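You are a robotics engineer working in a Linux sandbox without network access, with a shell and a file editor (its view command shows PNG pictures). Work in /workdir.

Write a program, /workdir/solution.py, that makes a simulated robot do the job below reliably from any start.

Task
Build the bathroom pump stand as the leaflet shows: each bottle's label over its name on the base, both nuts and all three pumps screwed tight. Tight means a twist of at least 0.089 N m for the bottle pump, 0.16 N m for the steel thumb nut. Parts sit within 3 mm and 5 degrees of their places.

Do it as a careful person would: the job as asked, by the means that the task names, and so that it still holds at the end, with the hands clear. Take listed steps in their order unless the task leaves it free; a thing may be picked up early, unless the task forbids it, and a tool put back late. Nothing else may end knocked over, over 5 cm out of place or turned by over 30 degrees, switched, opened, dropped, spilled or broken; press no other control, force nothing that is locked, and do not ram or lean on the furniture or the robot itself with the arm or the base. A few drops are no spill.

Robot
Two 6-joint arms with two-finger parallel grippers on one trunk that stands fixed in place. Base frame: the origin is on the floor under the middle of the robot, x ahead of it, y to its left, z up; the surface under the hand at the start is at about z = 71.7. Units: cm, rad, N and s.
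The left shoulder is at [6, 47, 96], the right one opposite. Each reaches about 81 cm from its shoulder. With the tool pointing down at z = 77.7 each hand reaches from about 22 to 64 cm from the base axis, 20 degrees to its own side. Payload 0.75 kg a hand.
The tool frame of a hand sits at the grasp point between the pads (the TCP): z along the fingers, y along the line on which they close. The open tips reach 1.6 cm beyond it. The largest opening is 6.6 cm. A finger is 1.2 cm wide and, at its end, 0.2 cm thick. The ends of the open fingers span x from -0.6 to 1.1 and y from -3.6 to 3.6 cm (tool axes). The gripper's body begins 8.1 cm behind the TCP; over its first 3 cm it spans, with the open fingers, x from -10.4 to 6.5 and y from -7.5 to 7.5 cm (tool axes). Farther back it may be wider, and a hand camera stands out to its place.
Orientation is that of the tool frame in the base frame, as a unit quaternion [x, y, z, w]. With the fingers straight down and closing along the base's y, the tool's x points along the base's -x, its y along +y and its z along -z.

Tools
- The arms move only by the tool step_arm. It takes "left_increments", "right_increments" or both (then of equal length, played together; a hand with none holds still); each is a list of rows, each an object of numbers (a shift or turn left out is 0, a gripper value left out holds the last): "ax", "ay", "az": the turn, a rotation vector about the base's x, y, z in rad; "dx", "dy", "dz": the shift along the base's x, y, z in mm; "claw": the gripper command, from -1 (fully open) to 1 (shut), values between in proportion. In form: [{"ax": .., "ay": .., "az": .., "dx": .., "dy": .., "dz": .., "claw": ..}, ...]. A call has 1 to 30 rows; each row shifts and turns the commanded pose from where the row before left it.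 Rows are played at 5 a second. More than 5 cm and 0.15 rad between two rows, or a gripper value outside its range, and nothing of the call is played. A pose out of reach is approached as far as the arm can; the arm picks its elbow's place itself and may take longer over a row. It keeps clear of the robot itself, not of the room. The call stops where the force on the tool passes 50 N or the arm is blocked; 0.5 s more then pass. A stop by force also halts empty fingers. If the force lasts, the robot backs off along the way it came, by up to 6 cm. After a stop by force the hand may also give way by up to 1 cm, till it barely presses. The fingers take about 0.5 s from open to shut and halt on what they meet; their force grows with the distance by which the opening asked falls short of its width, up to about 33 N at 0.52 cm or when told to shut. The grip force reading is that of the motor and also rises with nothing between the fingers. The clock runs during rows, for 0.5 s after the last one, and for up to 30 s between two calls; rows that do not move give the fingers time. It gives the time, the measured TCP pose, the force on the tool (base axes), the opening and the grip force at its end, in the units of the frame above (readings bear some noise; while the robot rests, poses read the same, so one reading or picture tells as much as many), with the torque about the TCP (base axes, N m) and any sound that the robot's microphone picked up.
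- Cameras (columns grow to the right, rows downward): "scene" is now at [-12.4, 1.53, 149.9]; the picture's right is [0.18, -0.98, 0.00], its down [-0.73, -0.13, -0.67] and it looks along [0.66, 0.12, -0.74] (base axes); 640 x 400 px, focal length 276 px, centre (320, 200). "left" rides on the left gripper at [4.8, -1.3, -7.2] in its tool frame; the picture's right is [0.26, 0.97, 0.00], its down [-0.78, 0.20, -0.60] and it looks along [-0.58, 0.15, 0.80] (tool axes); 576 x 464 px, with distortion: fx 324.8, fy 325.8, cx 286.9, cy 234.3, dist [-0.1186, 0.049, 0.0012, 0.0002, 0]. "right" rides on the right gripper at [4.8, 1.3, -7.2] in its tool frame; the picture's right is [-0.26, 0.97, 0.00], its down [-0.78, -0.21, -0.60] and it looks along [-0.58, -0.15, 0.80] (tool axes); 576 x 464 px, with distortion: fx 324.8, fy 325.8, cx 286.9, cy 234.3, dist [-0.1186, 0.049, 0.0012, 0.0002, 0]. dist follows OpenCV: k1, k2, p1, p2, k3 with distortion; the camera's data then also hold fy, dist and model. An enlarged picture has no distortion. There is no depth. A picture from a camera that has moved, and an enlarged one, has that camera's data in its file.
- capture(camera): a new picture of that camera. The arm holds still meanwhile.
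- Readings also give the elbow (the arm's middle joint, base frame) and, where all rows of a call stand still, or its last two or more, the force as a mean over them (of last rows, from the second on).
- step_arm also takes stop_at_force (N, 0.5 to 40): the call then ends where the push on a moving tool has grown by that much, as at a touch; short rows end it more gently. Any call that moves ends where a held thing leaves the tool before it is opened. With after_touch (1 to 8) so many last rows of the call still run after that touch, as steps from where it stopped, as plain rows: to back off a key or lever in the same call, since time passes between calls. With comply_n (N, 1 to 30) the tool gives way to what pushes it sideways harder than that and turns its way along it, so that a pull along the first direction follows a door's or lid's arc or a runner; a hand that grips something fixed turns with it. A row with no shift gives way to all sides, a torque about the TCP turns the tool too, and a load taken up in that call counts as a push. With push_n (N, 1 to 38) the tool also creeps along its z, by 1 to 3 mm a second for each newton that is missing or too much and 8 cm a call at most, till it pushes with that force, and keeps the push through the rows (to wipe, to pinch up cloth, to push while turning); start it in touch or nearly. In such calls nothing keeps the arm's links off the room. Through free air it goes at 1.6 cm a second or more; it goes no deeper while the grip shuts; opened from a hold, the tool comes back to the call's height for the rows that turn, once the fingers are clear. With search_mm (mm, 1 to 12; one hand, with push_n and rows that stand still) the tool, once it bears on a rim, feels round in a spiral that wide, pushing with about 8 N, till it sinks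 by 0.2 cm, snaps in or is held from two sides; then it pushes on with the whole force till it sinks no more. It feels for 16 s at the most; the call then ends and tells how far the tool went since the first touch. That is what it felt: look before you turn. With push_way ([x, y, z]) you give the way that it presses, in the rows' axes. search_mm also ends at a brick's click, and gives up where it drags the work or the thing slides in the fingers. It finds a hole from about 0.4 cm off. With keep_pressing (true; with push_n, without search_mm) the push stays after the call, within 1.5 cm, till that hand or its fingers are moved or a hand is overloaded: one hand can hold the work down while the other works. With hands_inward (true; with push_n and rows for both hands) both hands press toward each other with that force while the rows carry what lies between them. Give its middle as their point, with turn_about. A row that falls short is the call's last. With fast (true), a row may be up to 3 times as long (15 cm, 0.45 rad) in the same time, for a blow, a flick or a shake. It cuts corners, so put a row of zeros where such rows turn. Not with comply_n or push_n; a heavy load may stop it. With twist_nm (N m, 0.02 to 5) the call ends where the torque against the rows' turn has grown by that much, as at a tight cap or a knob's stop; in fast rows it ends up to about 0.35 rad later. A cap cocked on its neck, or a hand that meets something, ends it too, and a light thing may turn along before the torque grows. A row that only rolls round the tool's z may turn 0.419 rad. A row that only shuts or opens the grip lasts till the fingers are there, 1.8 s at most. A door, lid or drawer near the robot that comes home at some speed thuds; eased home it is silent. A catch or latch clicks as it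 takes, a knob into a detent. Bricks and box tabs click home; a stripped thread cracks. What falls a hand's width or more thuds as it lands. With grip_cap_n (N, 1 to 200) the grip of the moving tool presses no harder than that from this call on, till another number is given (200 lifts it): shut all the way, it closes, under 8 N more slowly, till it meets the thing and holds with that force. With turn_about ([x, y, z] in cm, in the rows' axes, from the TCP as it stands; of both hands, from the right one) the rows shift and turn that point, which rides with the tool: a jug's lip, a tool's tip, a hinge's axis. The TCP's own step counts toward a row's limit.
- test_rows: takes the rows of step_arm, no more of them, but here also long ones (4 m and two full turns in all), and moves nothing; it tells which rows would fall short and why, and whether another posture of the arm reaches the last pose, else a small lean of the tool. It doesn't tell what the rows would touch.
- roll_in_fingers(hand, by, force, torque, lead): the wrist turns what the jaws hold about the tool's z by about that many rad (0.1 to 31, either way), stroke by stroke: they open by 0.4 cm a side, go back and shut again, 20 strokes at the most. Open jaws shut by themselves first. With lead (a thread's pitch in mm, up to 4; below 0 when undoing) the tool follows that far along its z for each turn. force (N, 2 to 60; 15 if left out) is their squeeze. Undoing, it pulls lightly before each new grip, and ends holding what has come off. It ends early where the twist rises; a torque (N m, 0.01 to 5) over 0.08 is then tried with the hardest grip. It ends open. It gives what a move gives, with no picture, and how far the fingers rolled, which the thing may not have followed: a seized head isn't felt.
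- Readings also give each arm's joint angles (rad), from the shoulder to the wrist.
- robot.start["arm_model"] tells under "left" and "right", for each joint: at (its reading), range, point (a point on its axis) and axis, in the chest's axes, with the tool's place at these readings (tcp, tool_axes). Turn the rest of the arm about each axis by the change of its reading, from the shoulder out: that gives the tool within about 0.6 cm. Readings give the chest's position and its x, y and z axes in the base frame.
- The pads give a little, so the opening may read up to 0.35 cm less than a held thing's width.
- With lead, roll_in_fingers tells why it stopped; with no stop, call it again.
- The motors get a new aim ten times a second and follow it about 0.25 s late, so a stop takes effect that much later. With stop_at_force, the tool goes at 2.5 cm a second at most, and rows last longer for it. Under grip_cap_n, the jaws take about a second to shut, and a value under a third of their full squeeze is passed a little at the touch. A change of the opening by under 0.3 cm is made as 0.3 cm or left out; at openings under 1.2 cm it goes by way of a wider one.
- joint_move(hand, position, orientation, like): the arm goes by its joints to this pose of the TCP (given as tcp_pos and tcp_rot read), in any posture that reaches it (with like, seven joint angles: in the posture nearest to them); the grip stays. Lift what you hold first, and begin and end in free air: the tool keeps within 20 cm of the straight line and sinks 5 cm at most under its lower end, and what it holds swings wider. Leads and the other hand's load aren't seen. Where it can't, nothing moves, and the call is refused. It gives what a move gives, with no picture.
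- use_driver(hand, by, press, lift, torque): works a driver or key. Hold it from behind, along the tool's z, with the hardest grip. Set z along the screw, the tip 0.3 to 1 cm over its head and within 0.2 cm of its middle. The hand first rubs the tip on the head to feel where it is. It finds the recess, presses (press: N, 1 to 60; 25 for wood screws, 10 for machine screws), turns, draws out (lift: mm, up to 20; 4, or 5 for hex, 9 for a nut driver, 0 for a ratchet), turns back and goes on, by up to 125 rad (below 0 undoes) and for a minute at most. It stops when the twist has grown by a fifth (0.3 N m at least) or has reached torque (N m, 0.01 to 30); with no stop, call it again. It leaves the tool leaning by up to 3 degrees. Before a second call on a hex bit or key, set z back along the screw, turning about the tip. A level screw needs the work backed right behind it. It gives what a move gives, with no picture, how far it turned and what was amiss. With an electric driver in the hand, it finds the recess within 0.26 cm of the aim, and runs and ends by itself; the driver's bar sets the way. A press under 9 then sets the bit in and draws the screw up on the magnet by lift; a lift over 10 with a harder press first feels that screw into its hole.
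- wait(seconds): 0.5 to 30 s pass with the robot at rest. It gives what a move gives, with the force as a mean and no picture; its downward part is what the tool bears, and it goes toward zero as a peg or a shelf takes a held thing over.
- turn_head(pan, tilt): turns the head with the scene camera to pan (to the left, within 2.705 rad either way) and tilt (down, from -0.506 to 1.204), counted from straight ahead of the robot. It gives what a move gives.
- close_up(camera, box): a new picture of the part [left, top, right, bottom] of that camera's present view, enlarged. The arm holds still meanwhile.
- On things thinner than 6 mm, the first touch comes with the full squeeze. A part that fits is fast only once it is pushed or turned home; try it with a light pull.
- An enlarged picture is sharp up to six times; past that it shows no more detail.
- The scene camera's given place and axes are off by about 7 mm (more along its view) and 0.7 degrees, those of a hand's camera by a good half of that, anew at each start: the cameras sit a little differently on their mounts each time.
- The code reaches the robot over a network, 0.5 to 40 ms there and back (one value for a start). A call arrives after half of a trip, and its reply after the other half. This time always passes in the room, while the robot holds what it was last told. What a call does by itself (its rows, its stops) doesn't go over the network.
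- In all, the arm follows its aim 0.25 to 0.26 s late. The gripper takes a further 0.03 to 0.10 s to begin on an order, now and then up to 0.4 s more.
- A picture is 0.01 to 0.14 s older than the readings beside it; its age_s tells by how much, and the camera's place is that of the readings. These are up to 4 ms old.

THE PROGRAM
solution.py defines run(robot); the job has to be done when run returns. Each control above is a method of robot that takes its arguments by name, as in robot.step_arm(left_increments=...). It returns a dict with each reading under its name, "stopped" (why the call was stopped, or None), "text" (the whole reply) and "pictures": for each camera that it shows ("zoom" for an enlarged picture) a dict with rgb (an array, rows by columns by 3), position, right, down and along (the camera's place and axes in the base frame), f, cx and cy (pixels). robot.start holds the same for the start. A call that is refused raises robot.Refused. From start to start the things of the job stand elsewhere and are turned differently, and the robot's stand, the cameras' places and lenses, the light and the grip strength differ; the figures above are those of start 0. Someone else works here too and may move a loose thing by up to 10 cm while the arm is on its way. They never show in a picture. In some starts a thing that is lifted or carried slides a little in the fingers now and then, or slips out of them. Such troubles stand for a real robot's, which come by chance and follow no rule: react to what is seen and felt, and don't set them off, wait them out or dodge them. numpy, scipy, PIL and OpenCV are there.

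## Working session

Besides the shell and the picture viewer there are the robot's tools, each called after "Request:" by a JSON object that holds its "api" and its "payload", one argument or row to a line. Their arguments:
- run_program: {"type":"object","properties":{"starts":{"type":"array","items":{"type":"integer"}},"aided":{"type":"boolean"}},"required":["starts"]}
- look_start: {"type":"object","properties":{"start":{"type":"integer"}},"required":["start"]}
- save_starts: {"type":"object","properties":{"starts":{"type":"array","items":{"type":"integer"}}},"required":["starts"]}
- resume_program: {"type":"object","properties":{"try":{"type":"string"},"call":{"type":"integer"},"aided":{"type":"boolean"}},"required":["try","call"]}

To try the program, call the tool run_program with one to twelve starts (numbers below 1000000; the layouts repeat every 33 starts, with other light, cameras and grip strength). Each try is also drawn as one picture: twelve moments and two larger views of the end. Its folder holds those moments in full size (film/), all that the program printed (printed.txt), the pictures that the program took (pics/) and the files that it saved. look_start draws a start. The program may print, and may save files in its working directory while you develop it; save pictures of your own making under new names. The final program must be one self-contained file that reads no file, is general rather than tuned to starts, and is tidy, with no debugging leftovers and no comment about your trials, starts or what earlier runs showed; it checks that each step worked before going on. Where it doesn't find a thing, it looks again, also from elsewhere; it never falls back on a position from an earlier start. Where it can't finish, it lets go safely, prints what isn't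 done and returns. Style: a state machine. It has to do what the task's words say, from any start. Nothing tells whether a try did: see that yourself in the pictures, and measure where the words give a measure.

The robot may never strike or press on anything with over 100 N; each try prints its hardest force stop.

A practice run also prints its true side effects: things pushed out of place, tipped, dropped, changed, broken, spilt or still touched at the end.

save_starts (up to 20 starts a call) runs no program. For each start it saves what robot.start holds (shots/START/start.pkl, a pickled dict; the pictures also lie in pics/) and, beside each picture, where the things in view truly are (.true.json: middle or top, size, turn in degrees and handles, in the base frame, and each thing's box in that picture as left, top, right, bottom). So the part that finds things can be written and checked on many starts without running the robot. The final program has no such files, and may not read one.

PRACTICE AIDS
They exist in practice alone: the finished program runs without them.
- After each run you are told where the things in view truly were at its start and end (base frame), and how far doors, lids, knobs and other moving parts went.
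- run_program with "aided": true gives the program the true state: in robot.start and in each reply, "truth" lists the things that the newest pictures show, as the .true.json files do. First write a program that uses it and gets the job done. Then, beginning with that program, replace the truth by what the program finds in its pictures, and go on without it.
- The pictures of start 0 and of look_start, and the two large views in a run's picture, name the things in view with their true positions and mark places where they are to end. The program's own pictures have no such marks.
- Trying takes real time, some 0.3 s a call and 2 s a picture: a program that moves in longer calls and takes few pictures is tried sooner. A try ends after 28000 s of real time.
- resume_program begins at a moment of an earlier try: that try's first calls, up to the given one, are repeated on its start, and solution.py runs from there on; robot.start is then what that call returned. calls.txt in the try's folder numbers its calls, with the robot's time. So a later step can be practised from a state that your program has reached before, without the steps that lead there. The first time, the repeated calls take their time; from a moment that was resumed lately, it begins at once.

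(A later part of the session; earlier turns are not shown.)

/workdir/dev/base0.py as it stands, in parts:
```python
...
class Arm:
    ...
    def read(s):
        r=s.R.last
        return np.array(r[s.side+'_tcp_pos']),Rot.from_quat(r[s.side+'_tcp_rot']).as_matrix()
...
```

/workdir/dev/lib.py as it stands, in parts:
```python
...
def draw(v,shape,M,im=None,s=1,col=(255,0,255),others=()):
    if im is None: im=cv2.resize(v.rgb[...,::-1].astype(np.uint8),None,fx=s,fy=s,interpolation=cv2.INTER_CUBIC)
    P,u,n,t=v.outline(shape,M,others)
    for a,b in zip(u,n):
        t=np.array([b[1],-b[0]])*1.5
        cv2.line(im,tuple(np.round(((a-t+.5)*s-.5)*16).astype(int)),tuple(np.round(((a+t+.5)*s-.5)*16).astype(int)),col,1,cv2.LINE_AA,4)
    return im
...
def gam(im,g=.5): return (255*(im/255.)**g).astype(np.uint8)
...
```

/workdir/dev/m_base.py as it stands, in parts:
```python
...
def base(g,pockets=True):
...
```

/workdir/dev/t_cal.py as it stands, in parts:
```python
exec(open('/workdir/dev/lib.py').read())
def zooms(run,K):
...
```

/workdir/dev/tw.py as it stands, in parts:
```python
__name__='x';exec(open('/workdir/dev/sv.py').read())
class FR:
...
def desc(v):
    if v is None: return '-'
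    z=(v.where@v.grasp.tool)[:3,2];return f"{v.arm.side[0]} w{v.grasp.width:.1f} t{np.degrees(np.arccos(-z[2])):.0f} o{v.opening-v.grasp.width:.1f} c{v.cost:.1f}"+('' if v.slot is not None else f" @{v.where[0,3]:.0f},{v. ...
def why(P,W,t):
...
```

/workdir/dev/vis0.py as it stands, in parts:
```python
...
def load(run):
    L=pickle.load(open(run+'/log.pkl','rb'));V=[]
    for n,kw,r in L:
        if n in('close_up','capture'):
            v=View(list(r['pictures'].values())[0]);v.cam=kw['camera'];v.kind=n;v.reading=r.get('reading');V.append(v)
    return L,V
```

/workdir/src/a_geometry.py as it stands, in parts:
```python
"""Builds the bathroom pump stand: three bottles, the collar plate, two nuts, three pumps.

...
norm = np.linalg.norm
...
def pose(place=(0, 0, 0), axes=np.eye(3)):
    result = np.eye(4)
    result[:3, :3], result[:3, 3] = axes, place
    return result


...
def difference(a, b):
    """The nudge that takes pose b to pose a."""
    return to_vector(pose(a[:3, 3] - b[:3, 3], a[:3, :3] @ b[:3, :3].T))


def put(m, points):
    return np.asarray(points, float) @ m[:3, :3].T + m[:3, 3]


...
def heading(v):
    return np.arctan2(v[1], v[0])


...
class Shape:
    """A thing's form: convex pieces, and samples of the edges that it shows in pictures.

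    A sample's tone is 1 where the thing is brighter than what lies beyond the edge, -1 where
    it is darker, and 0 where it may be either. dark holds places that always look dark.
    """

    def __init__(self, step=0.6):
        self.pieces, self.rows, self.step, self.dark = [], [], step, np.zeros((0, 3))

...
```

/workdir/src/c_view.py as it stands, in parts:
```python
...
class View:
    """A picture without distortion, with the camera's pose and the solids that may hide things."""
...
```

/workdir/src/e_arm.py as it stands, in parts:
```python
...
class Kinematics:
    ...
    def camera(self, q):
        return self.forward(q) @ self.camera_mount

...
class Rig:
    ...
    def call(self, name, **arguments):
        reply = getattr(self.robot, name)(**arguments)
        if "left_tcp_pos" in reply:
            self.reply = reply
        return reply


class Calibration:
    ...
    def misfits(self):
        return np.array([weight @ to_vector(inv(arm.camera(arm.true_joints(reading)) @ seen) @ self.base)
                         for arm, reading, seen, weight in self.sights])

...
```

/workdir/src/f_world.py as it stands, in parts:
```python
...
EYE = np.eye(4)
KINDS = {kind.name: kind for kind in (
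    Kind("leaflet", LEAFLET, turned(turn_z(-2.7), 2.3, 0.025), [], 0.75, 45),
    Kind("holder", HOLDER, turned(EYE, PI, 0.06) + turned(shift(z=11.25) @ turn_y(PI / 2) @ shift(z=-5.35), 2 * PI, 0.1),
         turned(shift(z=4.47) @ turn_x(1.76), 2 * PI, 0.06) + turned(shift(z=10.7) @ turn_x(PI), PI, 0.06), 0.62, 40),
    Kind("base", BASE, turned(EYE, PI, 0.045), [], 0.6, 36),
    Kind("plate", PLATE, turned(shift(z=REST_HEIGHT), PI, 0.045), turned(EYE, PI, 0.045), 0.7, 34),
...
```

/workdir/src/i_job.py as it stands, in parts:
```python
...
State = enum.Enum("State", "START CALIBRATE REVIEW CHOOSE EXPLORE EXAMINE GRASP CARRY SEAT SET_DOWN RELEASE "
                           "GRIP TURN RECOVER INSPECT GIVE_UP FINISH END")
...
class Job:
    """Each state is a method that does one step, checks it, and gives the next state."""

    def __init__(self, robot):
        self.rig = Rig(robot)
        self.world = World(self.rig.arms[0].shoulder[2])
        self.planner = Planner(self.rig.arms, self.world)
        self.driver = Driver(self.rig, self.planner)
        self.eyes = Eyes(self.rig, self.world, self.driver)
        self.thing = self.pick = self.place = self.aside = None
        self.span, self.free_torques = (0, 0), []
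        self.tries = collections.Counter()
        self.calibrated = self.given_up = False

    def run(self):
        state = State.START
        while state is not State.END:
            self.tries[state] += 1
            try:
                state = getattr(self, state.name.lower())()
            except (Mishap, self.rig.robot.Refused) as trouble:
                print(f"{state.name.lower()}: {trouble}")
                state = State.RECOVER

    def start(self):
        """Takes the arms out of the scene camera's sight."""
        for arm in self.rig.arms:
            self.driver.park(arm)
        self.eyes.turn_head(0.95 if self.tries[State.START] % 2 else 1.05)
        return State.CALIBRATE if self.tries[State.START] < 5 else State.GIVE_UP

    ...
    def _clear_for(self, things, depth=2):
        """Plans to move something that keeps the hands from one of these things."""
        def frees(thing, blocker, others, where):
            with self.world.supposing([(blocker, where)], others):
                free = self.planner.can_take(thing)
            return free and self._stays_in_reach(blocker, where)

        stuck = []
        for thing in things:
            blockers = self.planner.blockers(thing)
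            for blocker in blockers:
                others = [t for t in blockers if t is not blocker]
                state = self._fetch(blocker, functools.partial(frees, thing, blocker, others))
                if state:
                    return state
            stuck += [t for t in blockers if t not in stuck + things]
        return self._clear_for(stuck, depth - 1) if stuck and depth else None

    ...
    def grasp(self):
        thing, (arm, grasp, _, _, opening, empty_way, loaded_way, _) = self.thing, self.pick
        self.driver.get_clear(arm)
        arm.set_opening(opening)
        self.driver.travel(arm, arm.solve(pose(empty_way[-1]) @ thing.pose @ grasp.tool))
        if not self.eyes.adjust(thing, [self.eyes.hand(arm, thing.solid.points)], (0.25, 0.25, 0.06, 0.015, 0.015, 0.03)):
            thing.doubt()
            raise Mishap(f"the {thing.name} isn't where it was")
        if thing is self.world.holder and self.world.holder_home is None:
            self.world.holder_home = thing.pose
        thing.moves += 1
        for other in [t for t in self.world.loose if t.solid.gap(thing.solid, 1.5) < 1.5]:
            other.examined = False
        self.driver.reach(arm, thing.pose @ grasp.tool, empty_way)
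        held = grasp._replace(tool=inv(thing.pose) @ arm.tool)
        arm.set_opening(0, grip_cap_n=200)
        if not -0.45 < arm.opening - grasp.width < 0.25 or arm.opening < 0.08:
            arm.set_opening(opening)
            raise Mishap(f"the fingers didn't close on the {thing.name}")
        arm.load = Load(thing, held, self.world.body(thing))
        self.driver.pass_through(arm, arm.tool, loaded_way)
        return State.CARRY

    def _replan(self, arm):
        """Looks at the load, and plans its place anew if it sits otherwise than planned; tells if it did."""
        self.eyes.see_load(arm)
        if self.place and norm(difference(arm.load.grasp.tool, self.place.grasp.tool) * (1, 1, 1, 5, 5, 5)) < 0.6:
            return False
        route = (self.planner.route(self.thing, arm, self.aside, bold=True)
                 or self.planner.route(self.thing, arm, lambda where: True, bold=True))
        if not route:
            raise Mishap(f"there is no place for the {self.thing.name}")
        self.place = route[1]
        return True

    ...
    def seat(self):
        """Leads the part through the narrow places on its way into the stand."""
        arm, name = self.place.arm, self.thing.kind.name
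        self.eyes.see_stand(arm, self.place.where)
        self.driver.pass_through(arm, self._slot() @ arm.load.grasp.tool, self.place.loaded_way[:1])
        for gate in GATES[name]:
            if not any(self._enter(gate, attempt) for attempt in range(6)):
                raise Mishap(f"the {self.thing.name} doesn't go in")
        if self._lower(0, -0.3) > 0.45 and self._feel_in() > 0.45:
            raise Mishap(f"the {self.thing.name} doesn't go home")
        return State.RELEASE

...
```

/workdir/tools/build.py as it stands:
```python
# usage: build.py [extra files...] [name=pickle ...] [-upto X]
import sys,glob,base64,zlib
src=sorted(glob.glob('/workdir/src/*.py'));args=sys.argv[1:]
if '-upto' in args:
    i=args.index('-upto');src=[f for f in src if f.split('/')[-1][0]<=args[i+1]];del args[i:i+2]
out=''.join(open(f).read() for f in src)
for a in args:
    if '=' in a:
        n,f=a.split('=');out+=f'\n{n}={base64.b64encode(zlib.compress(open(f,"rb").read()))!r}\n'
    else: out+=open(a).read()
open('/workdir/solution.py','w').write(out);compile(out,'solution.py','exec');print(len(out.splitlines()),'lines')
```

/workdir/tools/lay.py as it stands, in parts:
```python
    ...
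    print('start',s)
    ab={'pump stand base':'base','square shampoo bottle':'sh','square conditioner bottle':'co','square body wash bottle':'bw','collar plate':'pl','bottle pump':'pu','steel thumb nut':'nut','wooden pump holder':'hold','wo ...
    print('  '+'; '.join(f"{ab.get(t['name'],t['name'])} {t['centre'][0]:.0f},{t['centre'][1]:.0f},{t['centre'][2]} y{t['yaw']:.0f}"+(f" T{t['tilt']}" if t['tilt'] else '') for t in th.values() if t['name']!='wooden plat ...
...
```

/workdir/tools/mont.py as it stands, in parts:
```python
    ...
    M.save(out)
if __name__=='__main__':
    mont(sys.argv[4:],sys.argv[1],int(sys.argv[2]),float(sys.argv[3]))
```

View /workdir/start0/pics/000_scene.png

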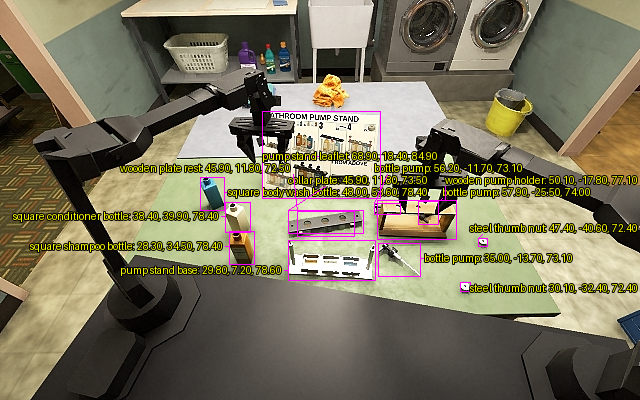

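```bash
cd /workdir && df -h . | tail -1 && du -sh runs && cat > dev/trace.py <<'EOF'


import pickle as _pk, time as _time, traceback as _tb, sys as _sys, io as _io, zlib as _zl, base64 as _b64, types as _ty
np.set_printoptions(precision=2, suppress=True, linewidth=220)
_G = globals(); _OUT = []; _REC = [None]; _ECHO = [False]
def _log(*a):
    r = _REC[0]; s = f'{r.n:4d} {r.clock:6.0f} ' if r else ''
    s += ' '.join(str(x) for x in a); _OUT.append(s)
    if _ECHO[0]: print(s)
def _strip(r):
    r = dict(r); r['pictures'] = {k: {a: b for a, b in p.items() if a != 'rgb'} for k, p in r.get('pictures', {}).items()}; return r
class _Rec:
    def __init__(s, robot, n=0):
        s.r = robot; s.log = []; s.Refused = robot.Refused; s.start = robot.start; s.n = n; s.clock = robot.start.get('clock', 0); s.truth = []
    def __getattr__(s, name):
        if name.startswith('_'): raise AttributeError(name)
        def f(**kw):
            try: r = getattr(s.r, name)(**kw)
            except s.Refused as e:
                s.log.append((s.n, name, kw, str(e))); raise
            s.n += 1; s.clock = r.get('clock', s.clock); s.log.append((s.n, name, kw, _strip(r)))
            if r.get('pictures') and 'truth' in r: s.truth = r['truth']
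            return r
        return f
def _anything(where): return True
class _P(_pk.Pickler):
    def persistent_id(s, o):
        if isinstance(o, _Rec): return ('r', '')
        if isinstance(o, Kind): return ('k', o.name)
        if isinstance(o, State): return ('s', o.name)
        if isinstance(o, View): return ('v', (o.camera.tolist(),))
        if isinstance(o, (type, Shape)) and id(o) in s.names: return ('g', s.names[id(o)])
        if isinstance(o, functools.partial) or isinstance(o, _ty.FunctionType) and o.__globals__ is _G: return ('g', '_anything')
        if isinstance(o, np.ndarray) and o.ndim == 3 and o.size > 400000: return ('z', o.shape)
class _U(_pk.Unpickler):
    def persistent_load(s, k):
        a, b = k
        if a == 'v': return View(dict(rgb=np.zeros((4, 4, 3)), f=1, cx=0, cy=0), np.array(b[0]))
        return s.robot if a == 'r' else KINDS[b] if a == 'k' else State[b] if a == 's' else np.zeros(b, np.uint8) if a == 'z' else _G[b]
def _dump(job):
    f = _io.BytesIO(); p = _P(f); p.names = {id(v): k for k, v in _G.items() if isinstance(v, Shape) or isinstance(v, type) and v.__module__ in (_G['__name__'], '__main__', 'builtins') and not hasattr(__import__('builtins'), k)}
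    p.dump(job); return _zl.compress(f.getvalue(), 1)
def _load(b, robot):
    u = _U(_io.BytesIO(_zl.decompress(b))); u.robot = robot; return u.load()
def _nm(t):
    if t is None: return '-'
    W = _JOB[0].world; L = W.nuts if t in W.nuts else W.pumps if t in W.pumps else None
    return t.name.split()[0] + (str(L.index(t)) if L else '')
def _ps(m):
    if m is None: return 'None'
    tilt = np.degrees(np.arccos(np.clip(m[2, 2], -1, 1)))
    return f'({m[0,3]:.2f},{m[1,3]:.2f},{m[2,3]:.2f} y{np.degrees(heading(m[:3, 0] if tilt < 45 else m[:3, 2])):.1f} t{tilt:.1f})'
def _ds(a, b):
    d = difference(a, b); return f'd[{d[0]:.2f} {d[1]:.2f} {d[2]:.2f}|' + ' '.join(f'{x:.1f}' for x in np.degrees(d[3:])) + ']'
def _vs(v):
    if v is None: return '-'
    z = (v.where @ v.grasp.tool)[:3, 2]
    return f"{v.arm.side[0]} w{v.grasp.width:.1f} t{np.degrees(np.arccos(np.clip(-z[2],-1,1))):.0f} o{v.opening-v.grasp.width:.1f} c{v.cost:.1f}" + (f' slot{v.slot[0,3]:.0f}' if v.slot is not None else f" @{v.where[0,3]:.0f},{v.where[1,3]:.0f}")
_TN = {'bottle': ('square', (0, 0, 6.7)), 'plate': ('collar plate', (0, 0, .25)), 'nut': ('steel thumb', (0, 0, .7)), 'pump': ('bottle pump', (0, -.72, -2.7)), 'holder': ('wooden pump', (0, 0, 5.35)), 'base': ('pump stand base', (0, 0, 6.9)), 'leaflet': ('pump stand leaf', (0, 0, 13.3))}
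def _err(t):
    if t is None or t.pose is None or not _REC[0]: return ''
    key, c = _TN[t.kind.name]; c = put(t.pose, c); L = [x for x in _REC[0].truth if x['name'].startswith(key)]
    if not L: return ''
    x = min(L, key=lambda x: norm(c - x['centre'])); return f"ERR{c - x['centre']} y{x['yaw']:.0f} t{x['tilt']}"
_JOB = [None]
def _hook(cls, name, after=None, before=None):
    if not hasattr(cls, name): return
    old = getattr(cls, name)
    def new(*a, **k):
        t0 = _time.process_time(); memo = before(*a, **k) if before else None
        r = old(*a, **k)
        if after:
            try: s = after(r, memo, *a, **k)
            except Exception as e: s = 'hookfail ' + repr(e)
            dt = _time.process_time() - t0
            if s: _log('  ', name, s, f'cpu{dt:.0f}' if dt > 3 else '')
        return r
    setattr(cls, name, new)
_SH = {id(v): k for k, v in _G.items() if isinstance(v, Shape)}
def _fit(r, m, f, shape, guess, views, *a, **k):
    who = _sys._getframe(2).f_code.co_name
    if who not in ('_search', '<genexpr>', 'review'): return f'fit<{who}> {_SH.get(id(shape), "")} q{f.quality:.2f} n{f.count} {_ds(f.pose, guess)}'
_hook(Fit, '__init__', _fit)
def _world(*a, **k): return ' '.join(f'{_nm(t)}' + ('?' if t.pose is None else f'({t.pose[0,3]:.0f},{t.pose[1,3]:.0f})') for t in _JOB[0].world.things if t.slot is None)
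_hook(Eyes, 'find', _world)
_hook(Eyes, 'examine', lambda r, m, s, t, *a, **k: f'{_nm(t)} {_ps(t.pose)} {_err(t)} w{t.warmth:.2f} front{t.front_known}')
_hook(Eyes, 'adjust', lambda r, m, s, t, *a, **k: f'{_nm(t)} {r} {_ps(t.pose)} {_err(t)}')
_hook(Eyes, 'see_load', lambda r, m, s, arm, *a, **k: f'{_ps(arm.load.thing.pose)} {_err(arm.load.thing)} open{arm.opening}')
_hook(Eyes, 'calibrate', lambda r, m, s: f'{r} {_ps(s.world.base.pose)} {_err(s.world.base)} pockets {np.array(s.world.pockets)} scene {_ds(s.scene_error, EYE)}')
_hook(Calibration, 'update', lambda r, m, s: f'{norm(s.misfits(), axis=1).round(1)}' if len(s.sights) % 8 == 0 else '')
_hook(Planner, 'route', lambda r, m, s, t, bearer=None, aside=None, bold=False, **k: f'{_nm(t)} {"held " * bool(bearer)}{"aside " * bool(aside)}{"bold " * bool(bold)}' + (f'{_vs(r[0])} -> {_vs(r[1])}' if r else 'None'))
_hook(Planner, 'blockers', lambda r, m, s, t, *a, **k: f'{_nm(t)}: {[_nm(x) for x in r]}')
_hook(Planner, 'stroke', lambda r, m, s, t, *a: f'{_nm(t)} ' + (f'{_vs(r[0])} {r[1]:.1f} {r[2]:.1f}' if r else 'None'))
_hook(Arm, 'steer', lambda r, m, s, held, target, *a, **k: f'{_REC[0].n - m} steps, miss {_ds(s.tool @ held, target)}', lambda *a, **k: _REC[0].n)
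_hook(Arm, 'press', lambda r, m, s, held, target, *a, **k: f'miss {_ds(s.tool @ held, target)} F{s.rig.reply[s.side + "_wrist_force"]}')
_hook(Arm, 'set_opening', lambda r, m, s, w, **k: f'{s.side} {w:.1f} -> {s.opening} grip{s.rig.reply[s.side + "_grip_force"]}' if w == 0 else '')
_hook(Arm, 'twist', lambda r, m, s, held, angle, *a, **k: f'{angle:.2f} torque {r:.2f} z{(s.tool @ held)[2,3]:.2f}')
_hook(Job, '_feel_in', lambda r, m, s, *a: f'{r:.2f} ' + s.rig.reply['text'][:160].replace('\n', ' '))
_SNAPS = []; _STOP = _G.get('STOP', None)
class _Halt(BaseException): pass
def _state(name):
    old = getattr(Job, name.lower())
    def new(job):
        rec = _REC[0]
        if _STOP and _STOP(job, name, rec): raise _Halt()
        if rec and not _ECHO[0]: _SNAPS.append((rec.n, name, _dump(job)))
        _log(name, _nm(job.thing)); t0 = _time.process_time()
        try: return old(job)
        except Exception as e:
            _log('!!', name, _nm(job.thing), repr(e)[:200], '@', '<'.join(f.name for f in _tb.extract_tb(e.__traceback__)[:0:-1] if f.name != 'new')); raise
    setattr(Job, name.lower(), new)
for _s in State:
    if _s.name != 'END': _state(_s.name)
def run(robot):
    rec = _REC[0] = _Rec(robot); t0 = _time.process_time(); say = print
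    _G['print'] = lambda *a: _log('PRINT', *a)
    try:
        if 'SNAP' in _G:
            rec.n, name, blob = _pk.loads(_zl.decompress(_b64.b64decode(SNAP)))
            job = _JOB[0] = _load(blob, rec)
            if 'PATCH' in _G: name = PATCH(job) or name
            job.run(State[name])
        else:
            job = _JOB[0] = Job(rec); job.run()
    except _Halt: _log('HALT')
    except BaseException: _log('!! CRASH', _tb.format_exc()); say(_tb.format_exc()[-700:])
    finally:
        _G['print'] = say
        open('trace.txt', 'w').write('\n'.join(_OUT) + '\n'); _pk.dump((rec.start, rec.log), open('log.pkl', 'wb')); _pk.dump(_SNAPS, open('snaps.pkl', 'wb'))
        say(f'calls {rec.n} clock {rec.clock:.0f} cpu {_time.process_time() - t0:.0f} mishaps {sum("!!" in l for l in _OUT)}', _OUT[-1][12:300])
EOF
cat > dev/rp.py <<'EOF'
# offline replay helpers: job,name=at('028_start0',call); play(job,name,nstates)
exec(open('/workdir/dev/lib.py').read())
exec(compile(open('/workdir/dev/trace.py').read(),'/workdir/dev/trace.py','exec'))
_ECHO[0]=True
def rundir(r): return glob.glob(f'/workdir/runs/{r}')[0] if '_start' in r else '/workdir/runs/%03d_start%s'%(int(r.split('.')[0]),r.split('.')[1])
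def picture(run,n,name):
    return cv2.imread(f'{run}/pics/{n:03d}_{name}.png')[...,::-1].copy()
class Diverged(BaseException): pass
class Replay:
    class Refused(Exception): pass
    def __init__(s,run,n):
        s.run=run;s.start,L=pickle.load(open(run+'/log.pkl','rb'));s.all=L;s.L=[x for x in L if x[0]>n or (x[0]==n and isinstance(x[3],str))]
        s.picno={};k=0
        for x in L:
            if not isinstance(x[3],str) and x[3]['pictures']: k+=1;s.picno[x[0]]=k
    def reply(s,n):
        r=dict(next(x[3] for x in s.all if x[0]==n and not isinstance(x[3],str)));r['pictures']={k:dict(p,rgb=picture(s.run,PICNO(s,n),k)) for k,p in r['pictures'].items()};return r
    def __getattr__(s,name):
        def f(**kw):
            if not s.L or s.L[0][1]!=name: raise Diverged(name)
            n,_,k,r=s.L.pop(0)
            if isinstance(r,str): raise s.Refused(r)
            return s.reply(n)
        return f
PICNO=lambda s,n:n
def at(run,call):
    run=rundir(run);S=pickle.load(open(run+'/snaps.pkl','rb'))
    n,name,b=[x for x in S if x[0]<=call][-1] if isinstance(call,int) else [x for x in S if x[0]<=call[0] and x[1]==call[1]][-1]
    rec=_REC[0]=_Rec(Replay(run,n),n);job=_JOB[0]=_load(b,rec);return job,name
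def play(job,name,count=1):
    try:
        for _ in range(count):
            try: name=getattr(job,name.lower())().name
            except Mishap: name='RECOVER'
    except Diverged as e: print('diverged',e)
    return name
FITS=[]
_hook(Fit,'__init__',lambda r,m,f,shape,guess,views,spread,reach=.5,others=(),*a,**k: FITS.append((f,shape,guess,views,others)))
def showfit(k,s=1,g=.7):
    f,shape,guess,views,others=FITS[k];ims=[]
    for v in views:
        im=gam(cv2.resize(np.clip(v.rgb[...,::-1],0,255).astype(np.uint8),None,fx=s,fy=s,interpolation=cv2.INTER_CUBIC),g);draw(v,shape,guess,im,s,(255,255,0),others);ims.append(draw(v,shape,f.pose,im,s,(255,0,255),others))
    return ims
EOF
cat > tools/snap.py <<'EOF'
# snap.py RUN.START CALL [STATE] -> dev/snap.pkl, prints the call to resume from
import sys,pickle
r,s=sys.argv[1].split('.');S=pickle.load(open('/workdir/runs/%03d_start%s/snaps.pkl'%(int(r),s),'rb'))
x=[x for x in S if x[0]<=int(sys.argv[2]) and (len(sys.argv)<4 or x[1]==sys.argv[3])][-1];pickle.dump(x,open('/workdir/dev/snap.pkl','wb'));print(x[0],x[1],len(x[2]))
EOF
python3 - <<'EOF'
import re
p='/workdir/src/i_job.py';s=open(p).read()
s=s.replace("""    def run(self):
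        state = State.START
        while""","""    def run(self, state=State.START):
        while""");open(p,'w').write(s)
EOF
head -5 runs/027_start0/calls.txt | cut -c1-200; tail -3 runs/027_start0/calls.txt | cut -c1-200; ls -d runs/*/pics 2>/dev/null | head; python3 -c "
import pickle;L=pickle.load(open('/workdir/runs/007_start1/log.pkl','rb'));print([ (n,list(r.get('pictures',{}))) for n,k,r in L]);print(L[-1][2].keys());print(L[-1][2]['truth'][:2])"; cat runs/007_start1/calls.txt | cut -c1-80
```

```text
/dev/vda        252G  2.0G   80G   3% /
511M	runs
1 4.2 s step_arm
2 6.5 s step_arm
3 6.5 s close_up
4 9.3 s step_arm
5 9.3 s close_up
329 460.2 s step_arm
330 461.6 s step_arm
331 461.6 s close_up
[('start', ['scene', 'right', 'left']), ('step_arm', []), ('step_arm', []), ('step_arm', []), ('step_arm', []), ('turn_head', []), ('capture', ['scene']), ('close_up', ['zoom']), ('close_up', ['zoom']), ('close_up', ['zoom']), ('close_up', ['zoom']), ('close_up', ['zoom']), ('close_up', ['zoom']), ('close_up', ['zoom']), ('close_up', ['zoom'])]
dict_keys(['stopped', 'text', '3.56 times; it has an f, cx and cy of its own', 'truth', 'pictures', 'real', 'reading'])
[{'name': 'pump stand base', 'centre': [27.5, 16.5, 77.9], 'size': [25.6, 6.8, 13.8], 'yaw': 90.0, 'tilt': 0, 'foot_top_z': [71.0, 84.9]}, {'name': 'square shampoo bottle', 'centre': [50.3, 46.6, 77.7], 'size': [4.6, 4.6, 13.4], 'yaw': 113.0, 'tilt': 0, 'foot_top_z': [71.0, 84.4]}]
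1 1.0 s step_arm
2 5.3 s step_arm
3 6.4 s step_arm
4 11.6 s step_arm
5 12.8 s turn_head
6 12.9 s capture
7 12.9 s close_up
8 12.9 s close_up
9 12.9 s close_up
10 13.0 s close_up
11 13.0 s close_up
12 13.0 s close_up
13 13.1 s close_up
14 13.1 s close_up
```

```bash
cd /workdir && python3 tools/build.py dev/trace.py
```

```text
2496 lines
```

Request:
{"api": "run_program", "payload": {
  "starts": [3,10],
  "aided": true
}}

```text
start 3: the program ran to its end; ended at 535 s after 534 calls; force stops 0; side effects: pumps plate is still touched; picture: runs/028_start3/film.png
truly, at the start (base frame, cm): pump stand base middle [33.9, 17.0, 79.4], turned -70.0 degrees; square shampoo bottle middle [71.8, 28.0, 79.1], turned 80.0 degrees; square conditioner bottle middle [55.9, 22.3, 79.1], turned -113.0 degrees; square body wash bottle middle [46.0, 43.7, 79.1], turned 170.0 degrees; collar plate middle [52.1, 3.9, 74.3], turned -97.0 degrees; bottle pump middle [42.0, -13.3, 73.7], turned 136.0 degrees; bottle pump middle [34.6, -27.0, 73.7], turned 83.0 degrees; bottle pump middle [35.1, -17.2, 73.7], turned 143.0 degrees; steel thumb nut middle [33.1, -18.0, 73.1], turned 45.0 degrees; steel thumb nut middle [38.7, -43.3, 73.1], turned 39.0 degrees; wooden pump holder middle [48.0, -27.8, 77.8], turned -97.0 degrees; wooden plate rest middle [52.1, 3.9, 73.2], turned -97.0 degrees; pump stand leaflet middle [70.0, -5.3, 85.7], turned -88.0 degrees
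truly, at the end (base frame, cm): pump stand base middle [33.9, 16.9, 79.4], turned -69.0 degrees; square shampoo bottle middle [31.7, 22.7, 79.9], turned -70.0 degrees; square conditioner bottle middle [34.0, 16.9, 79.9], turned -69.0 degrees; square body wash bottle middle [36.1, 11.1, 79.9], turned -69.0 degrees; collar plate middle [14.8, 59.2, 106.6], turned -148.0 degrees; bottle pump middle [42.0, -13.3, 73.7], turned 136.0 degrees; bottle pump middle [34.6, -27.0, 73.7], turned 83.0 degrees; bottle pump middle [35.1, -17.2, 73.7], turned 143.0 degrees; steel thumb nut middle [33.1, -18.0, 73.1], turned 45.0 degrees; steel thumb nut middle [38.7, -43.3, 73.1], turned 39.0 degrees
calls 534 clock 534 cpu 46 mishaps 17 PRINT Not done: the plate isn't in place; the nut isn't in place; the nut isn't in place; the pump isn't in place; the pump isn't in place; the pump isn't in place

start 10: the program ran to its end; ended at 854 s after 856 calls; force stops 0; side effects: pumps nut1 on the floor; picture: runs/028_start10/film.png
truly, at the start (base frame, cm): pump stand base middle [31.8, 14.9, 78.1], turned 77.0 degrees; square shampoo bottle middle [59.9, 5.6, 77.8], turned 73.0 degrees; square conditioner bottle middle [52.2, 43.9, 77.8], turned 12.0 degrees; square body wash bottle middle [56.9, 31.7, 77.8], turned 20.0 degrees; collar plate middle [46.8, 8.0, 73.0], turned -68.0 degrees; bottle pump middle [34.2, -11.9, 72.6], turned -166.0 degrees; bottle pump middle [31.8, -37.1, 72.6], turned 56.0 degrees; steel thumb nut middle [44.3, -20.9, 71.8], turned 4.0 degrees; steel thumb nut middle [36.9, -23.8, 71.8], turned 34.0 degrees; wooden plate rest middle [46.8, 8.0, 71.9], turned -68.0 degrees; wooden pump holder middle [54.2, -30.8, 76.5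], turned -95.0 degrees
truly, at the end (base frame, cm): pump stand base middle [31.8, 14.3, 78.1], turned 78.0 degrees; square shampoo bottle middle [30.5, 8.2, 78.6], turned 78.0 degrees; square conditioner bottle middle [31.8, 14.2, 78.6], turned 78.0 degrees; square body wash bottle middle [33.2, 20.3, 78.6], turned 78.0 degrees; collar plate middle [31.8, 14.2, 83.4], turned -102.0 degrees; bottle pump middle [62.9, -34.6, 72.6], turned -22.0 degrees; bottle pump middle [34.2, -11.9, 72.6], turned -166.0 degrees; bottle pump middle [31.8, -37.1, 72.6], turned 56.0 degrees; steel thumb nut middle [29.4, 3.0, 84.4], turned -109.0 degrees
calls 856 clock 854 cpu 49 mishaps 13 PRINT Not done: the nut isn't in place; the pump isn't in place; the pump isn't in place; the pump isn't in place
```

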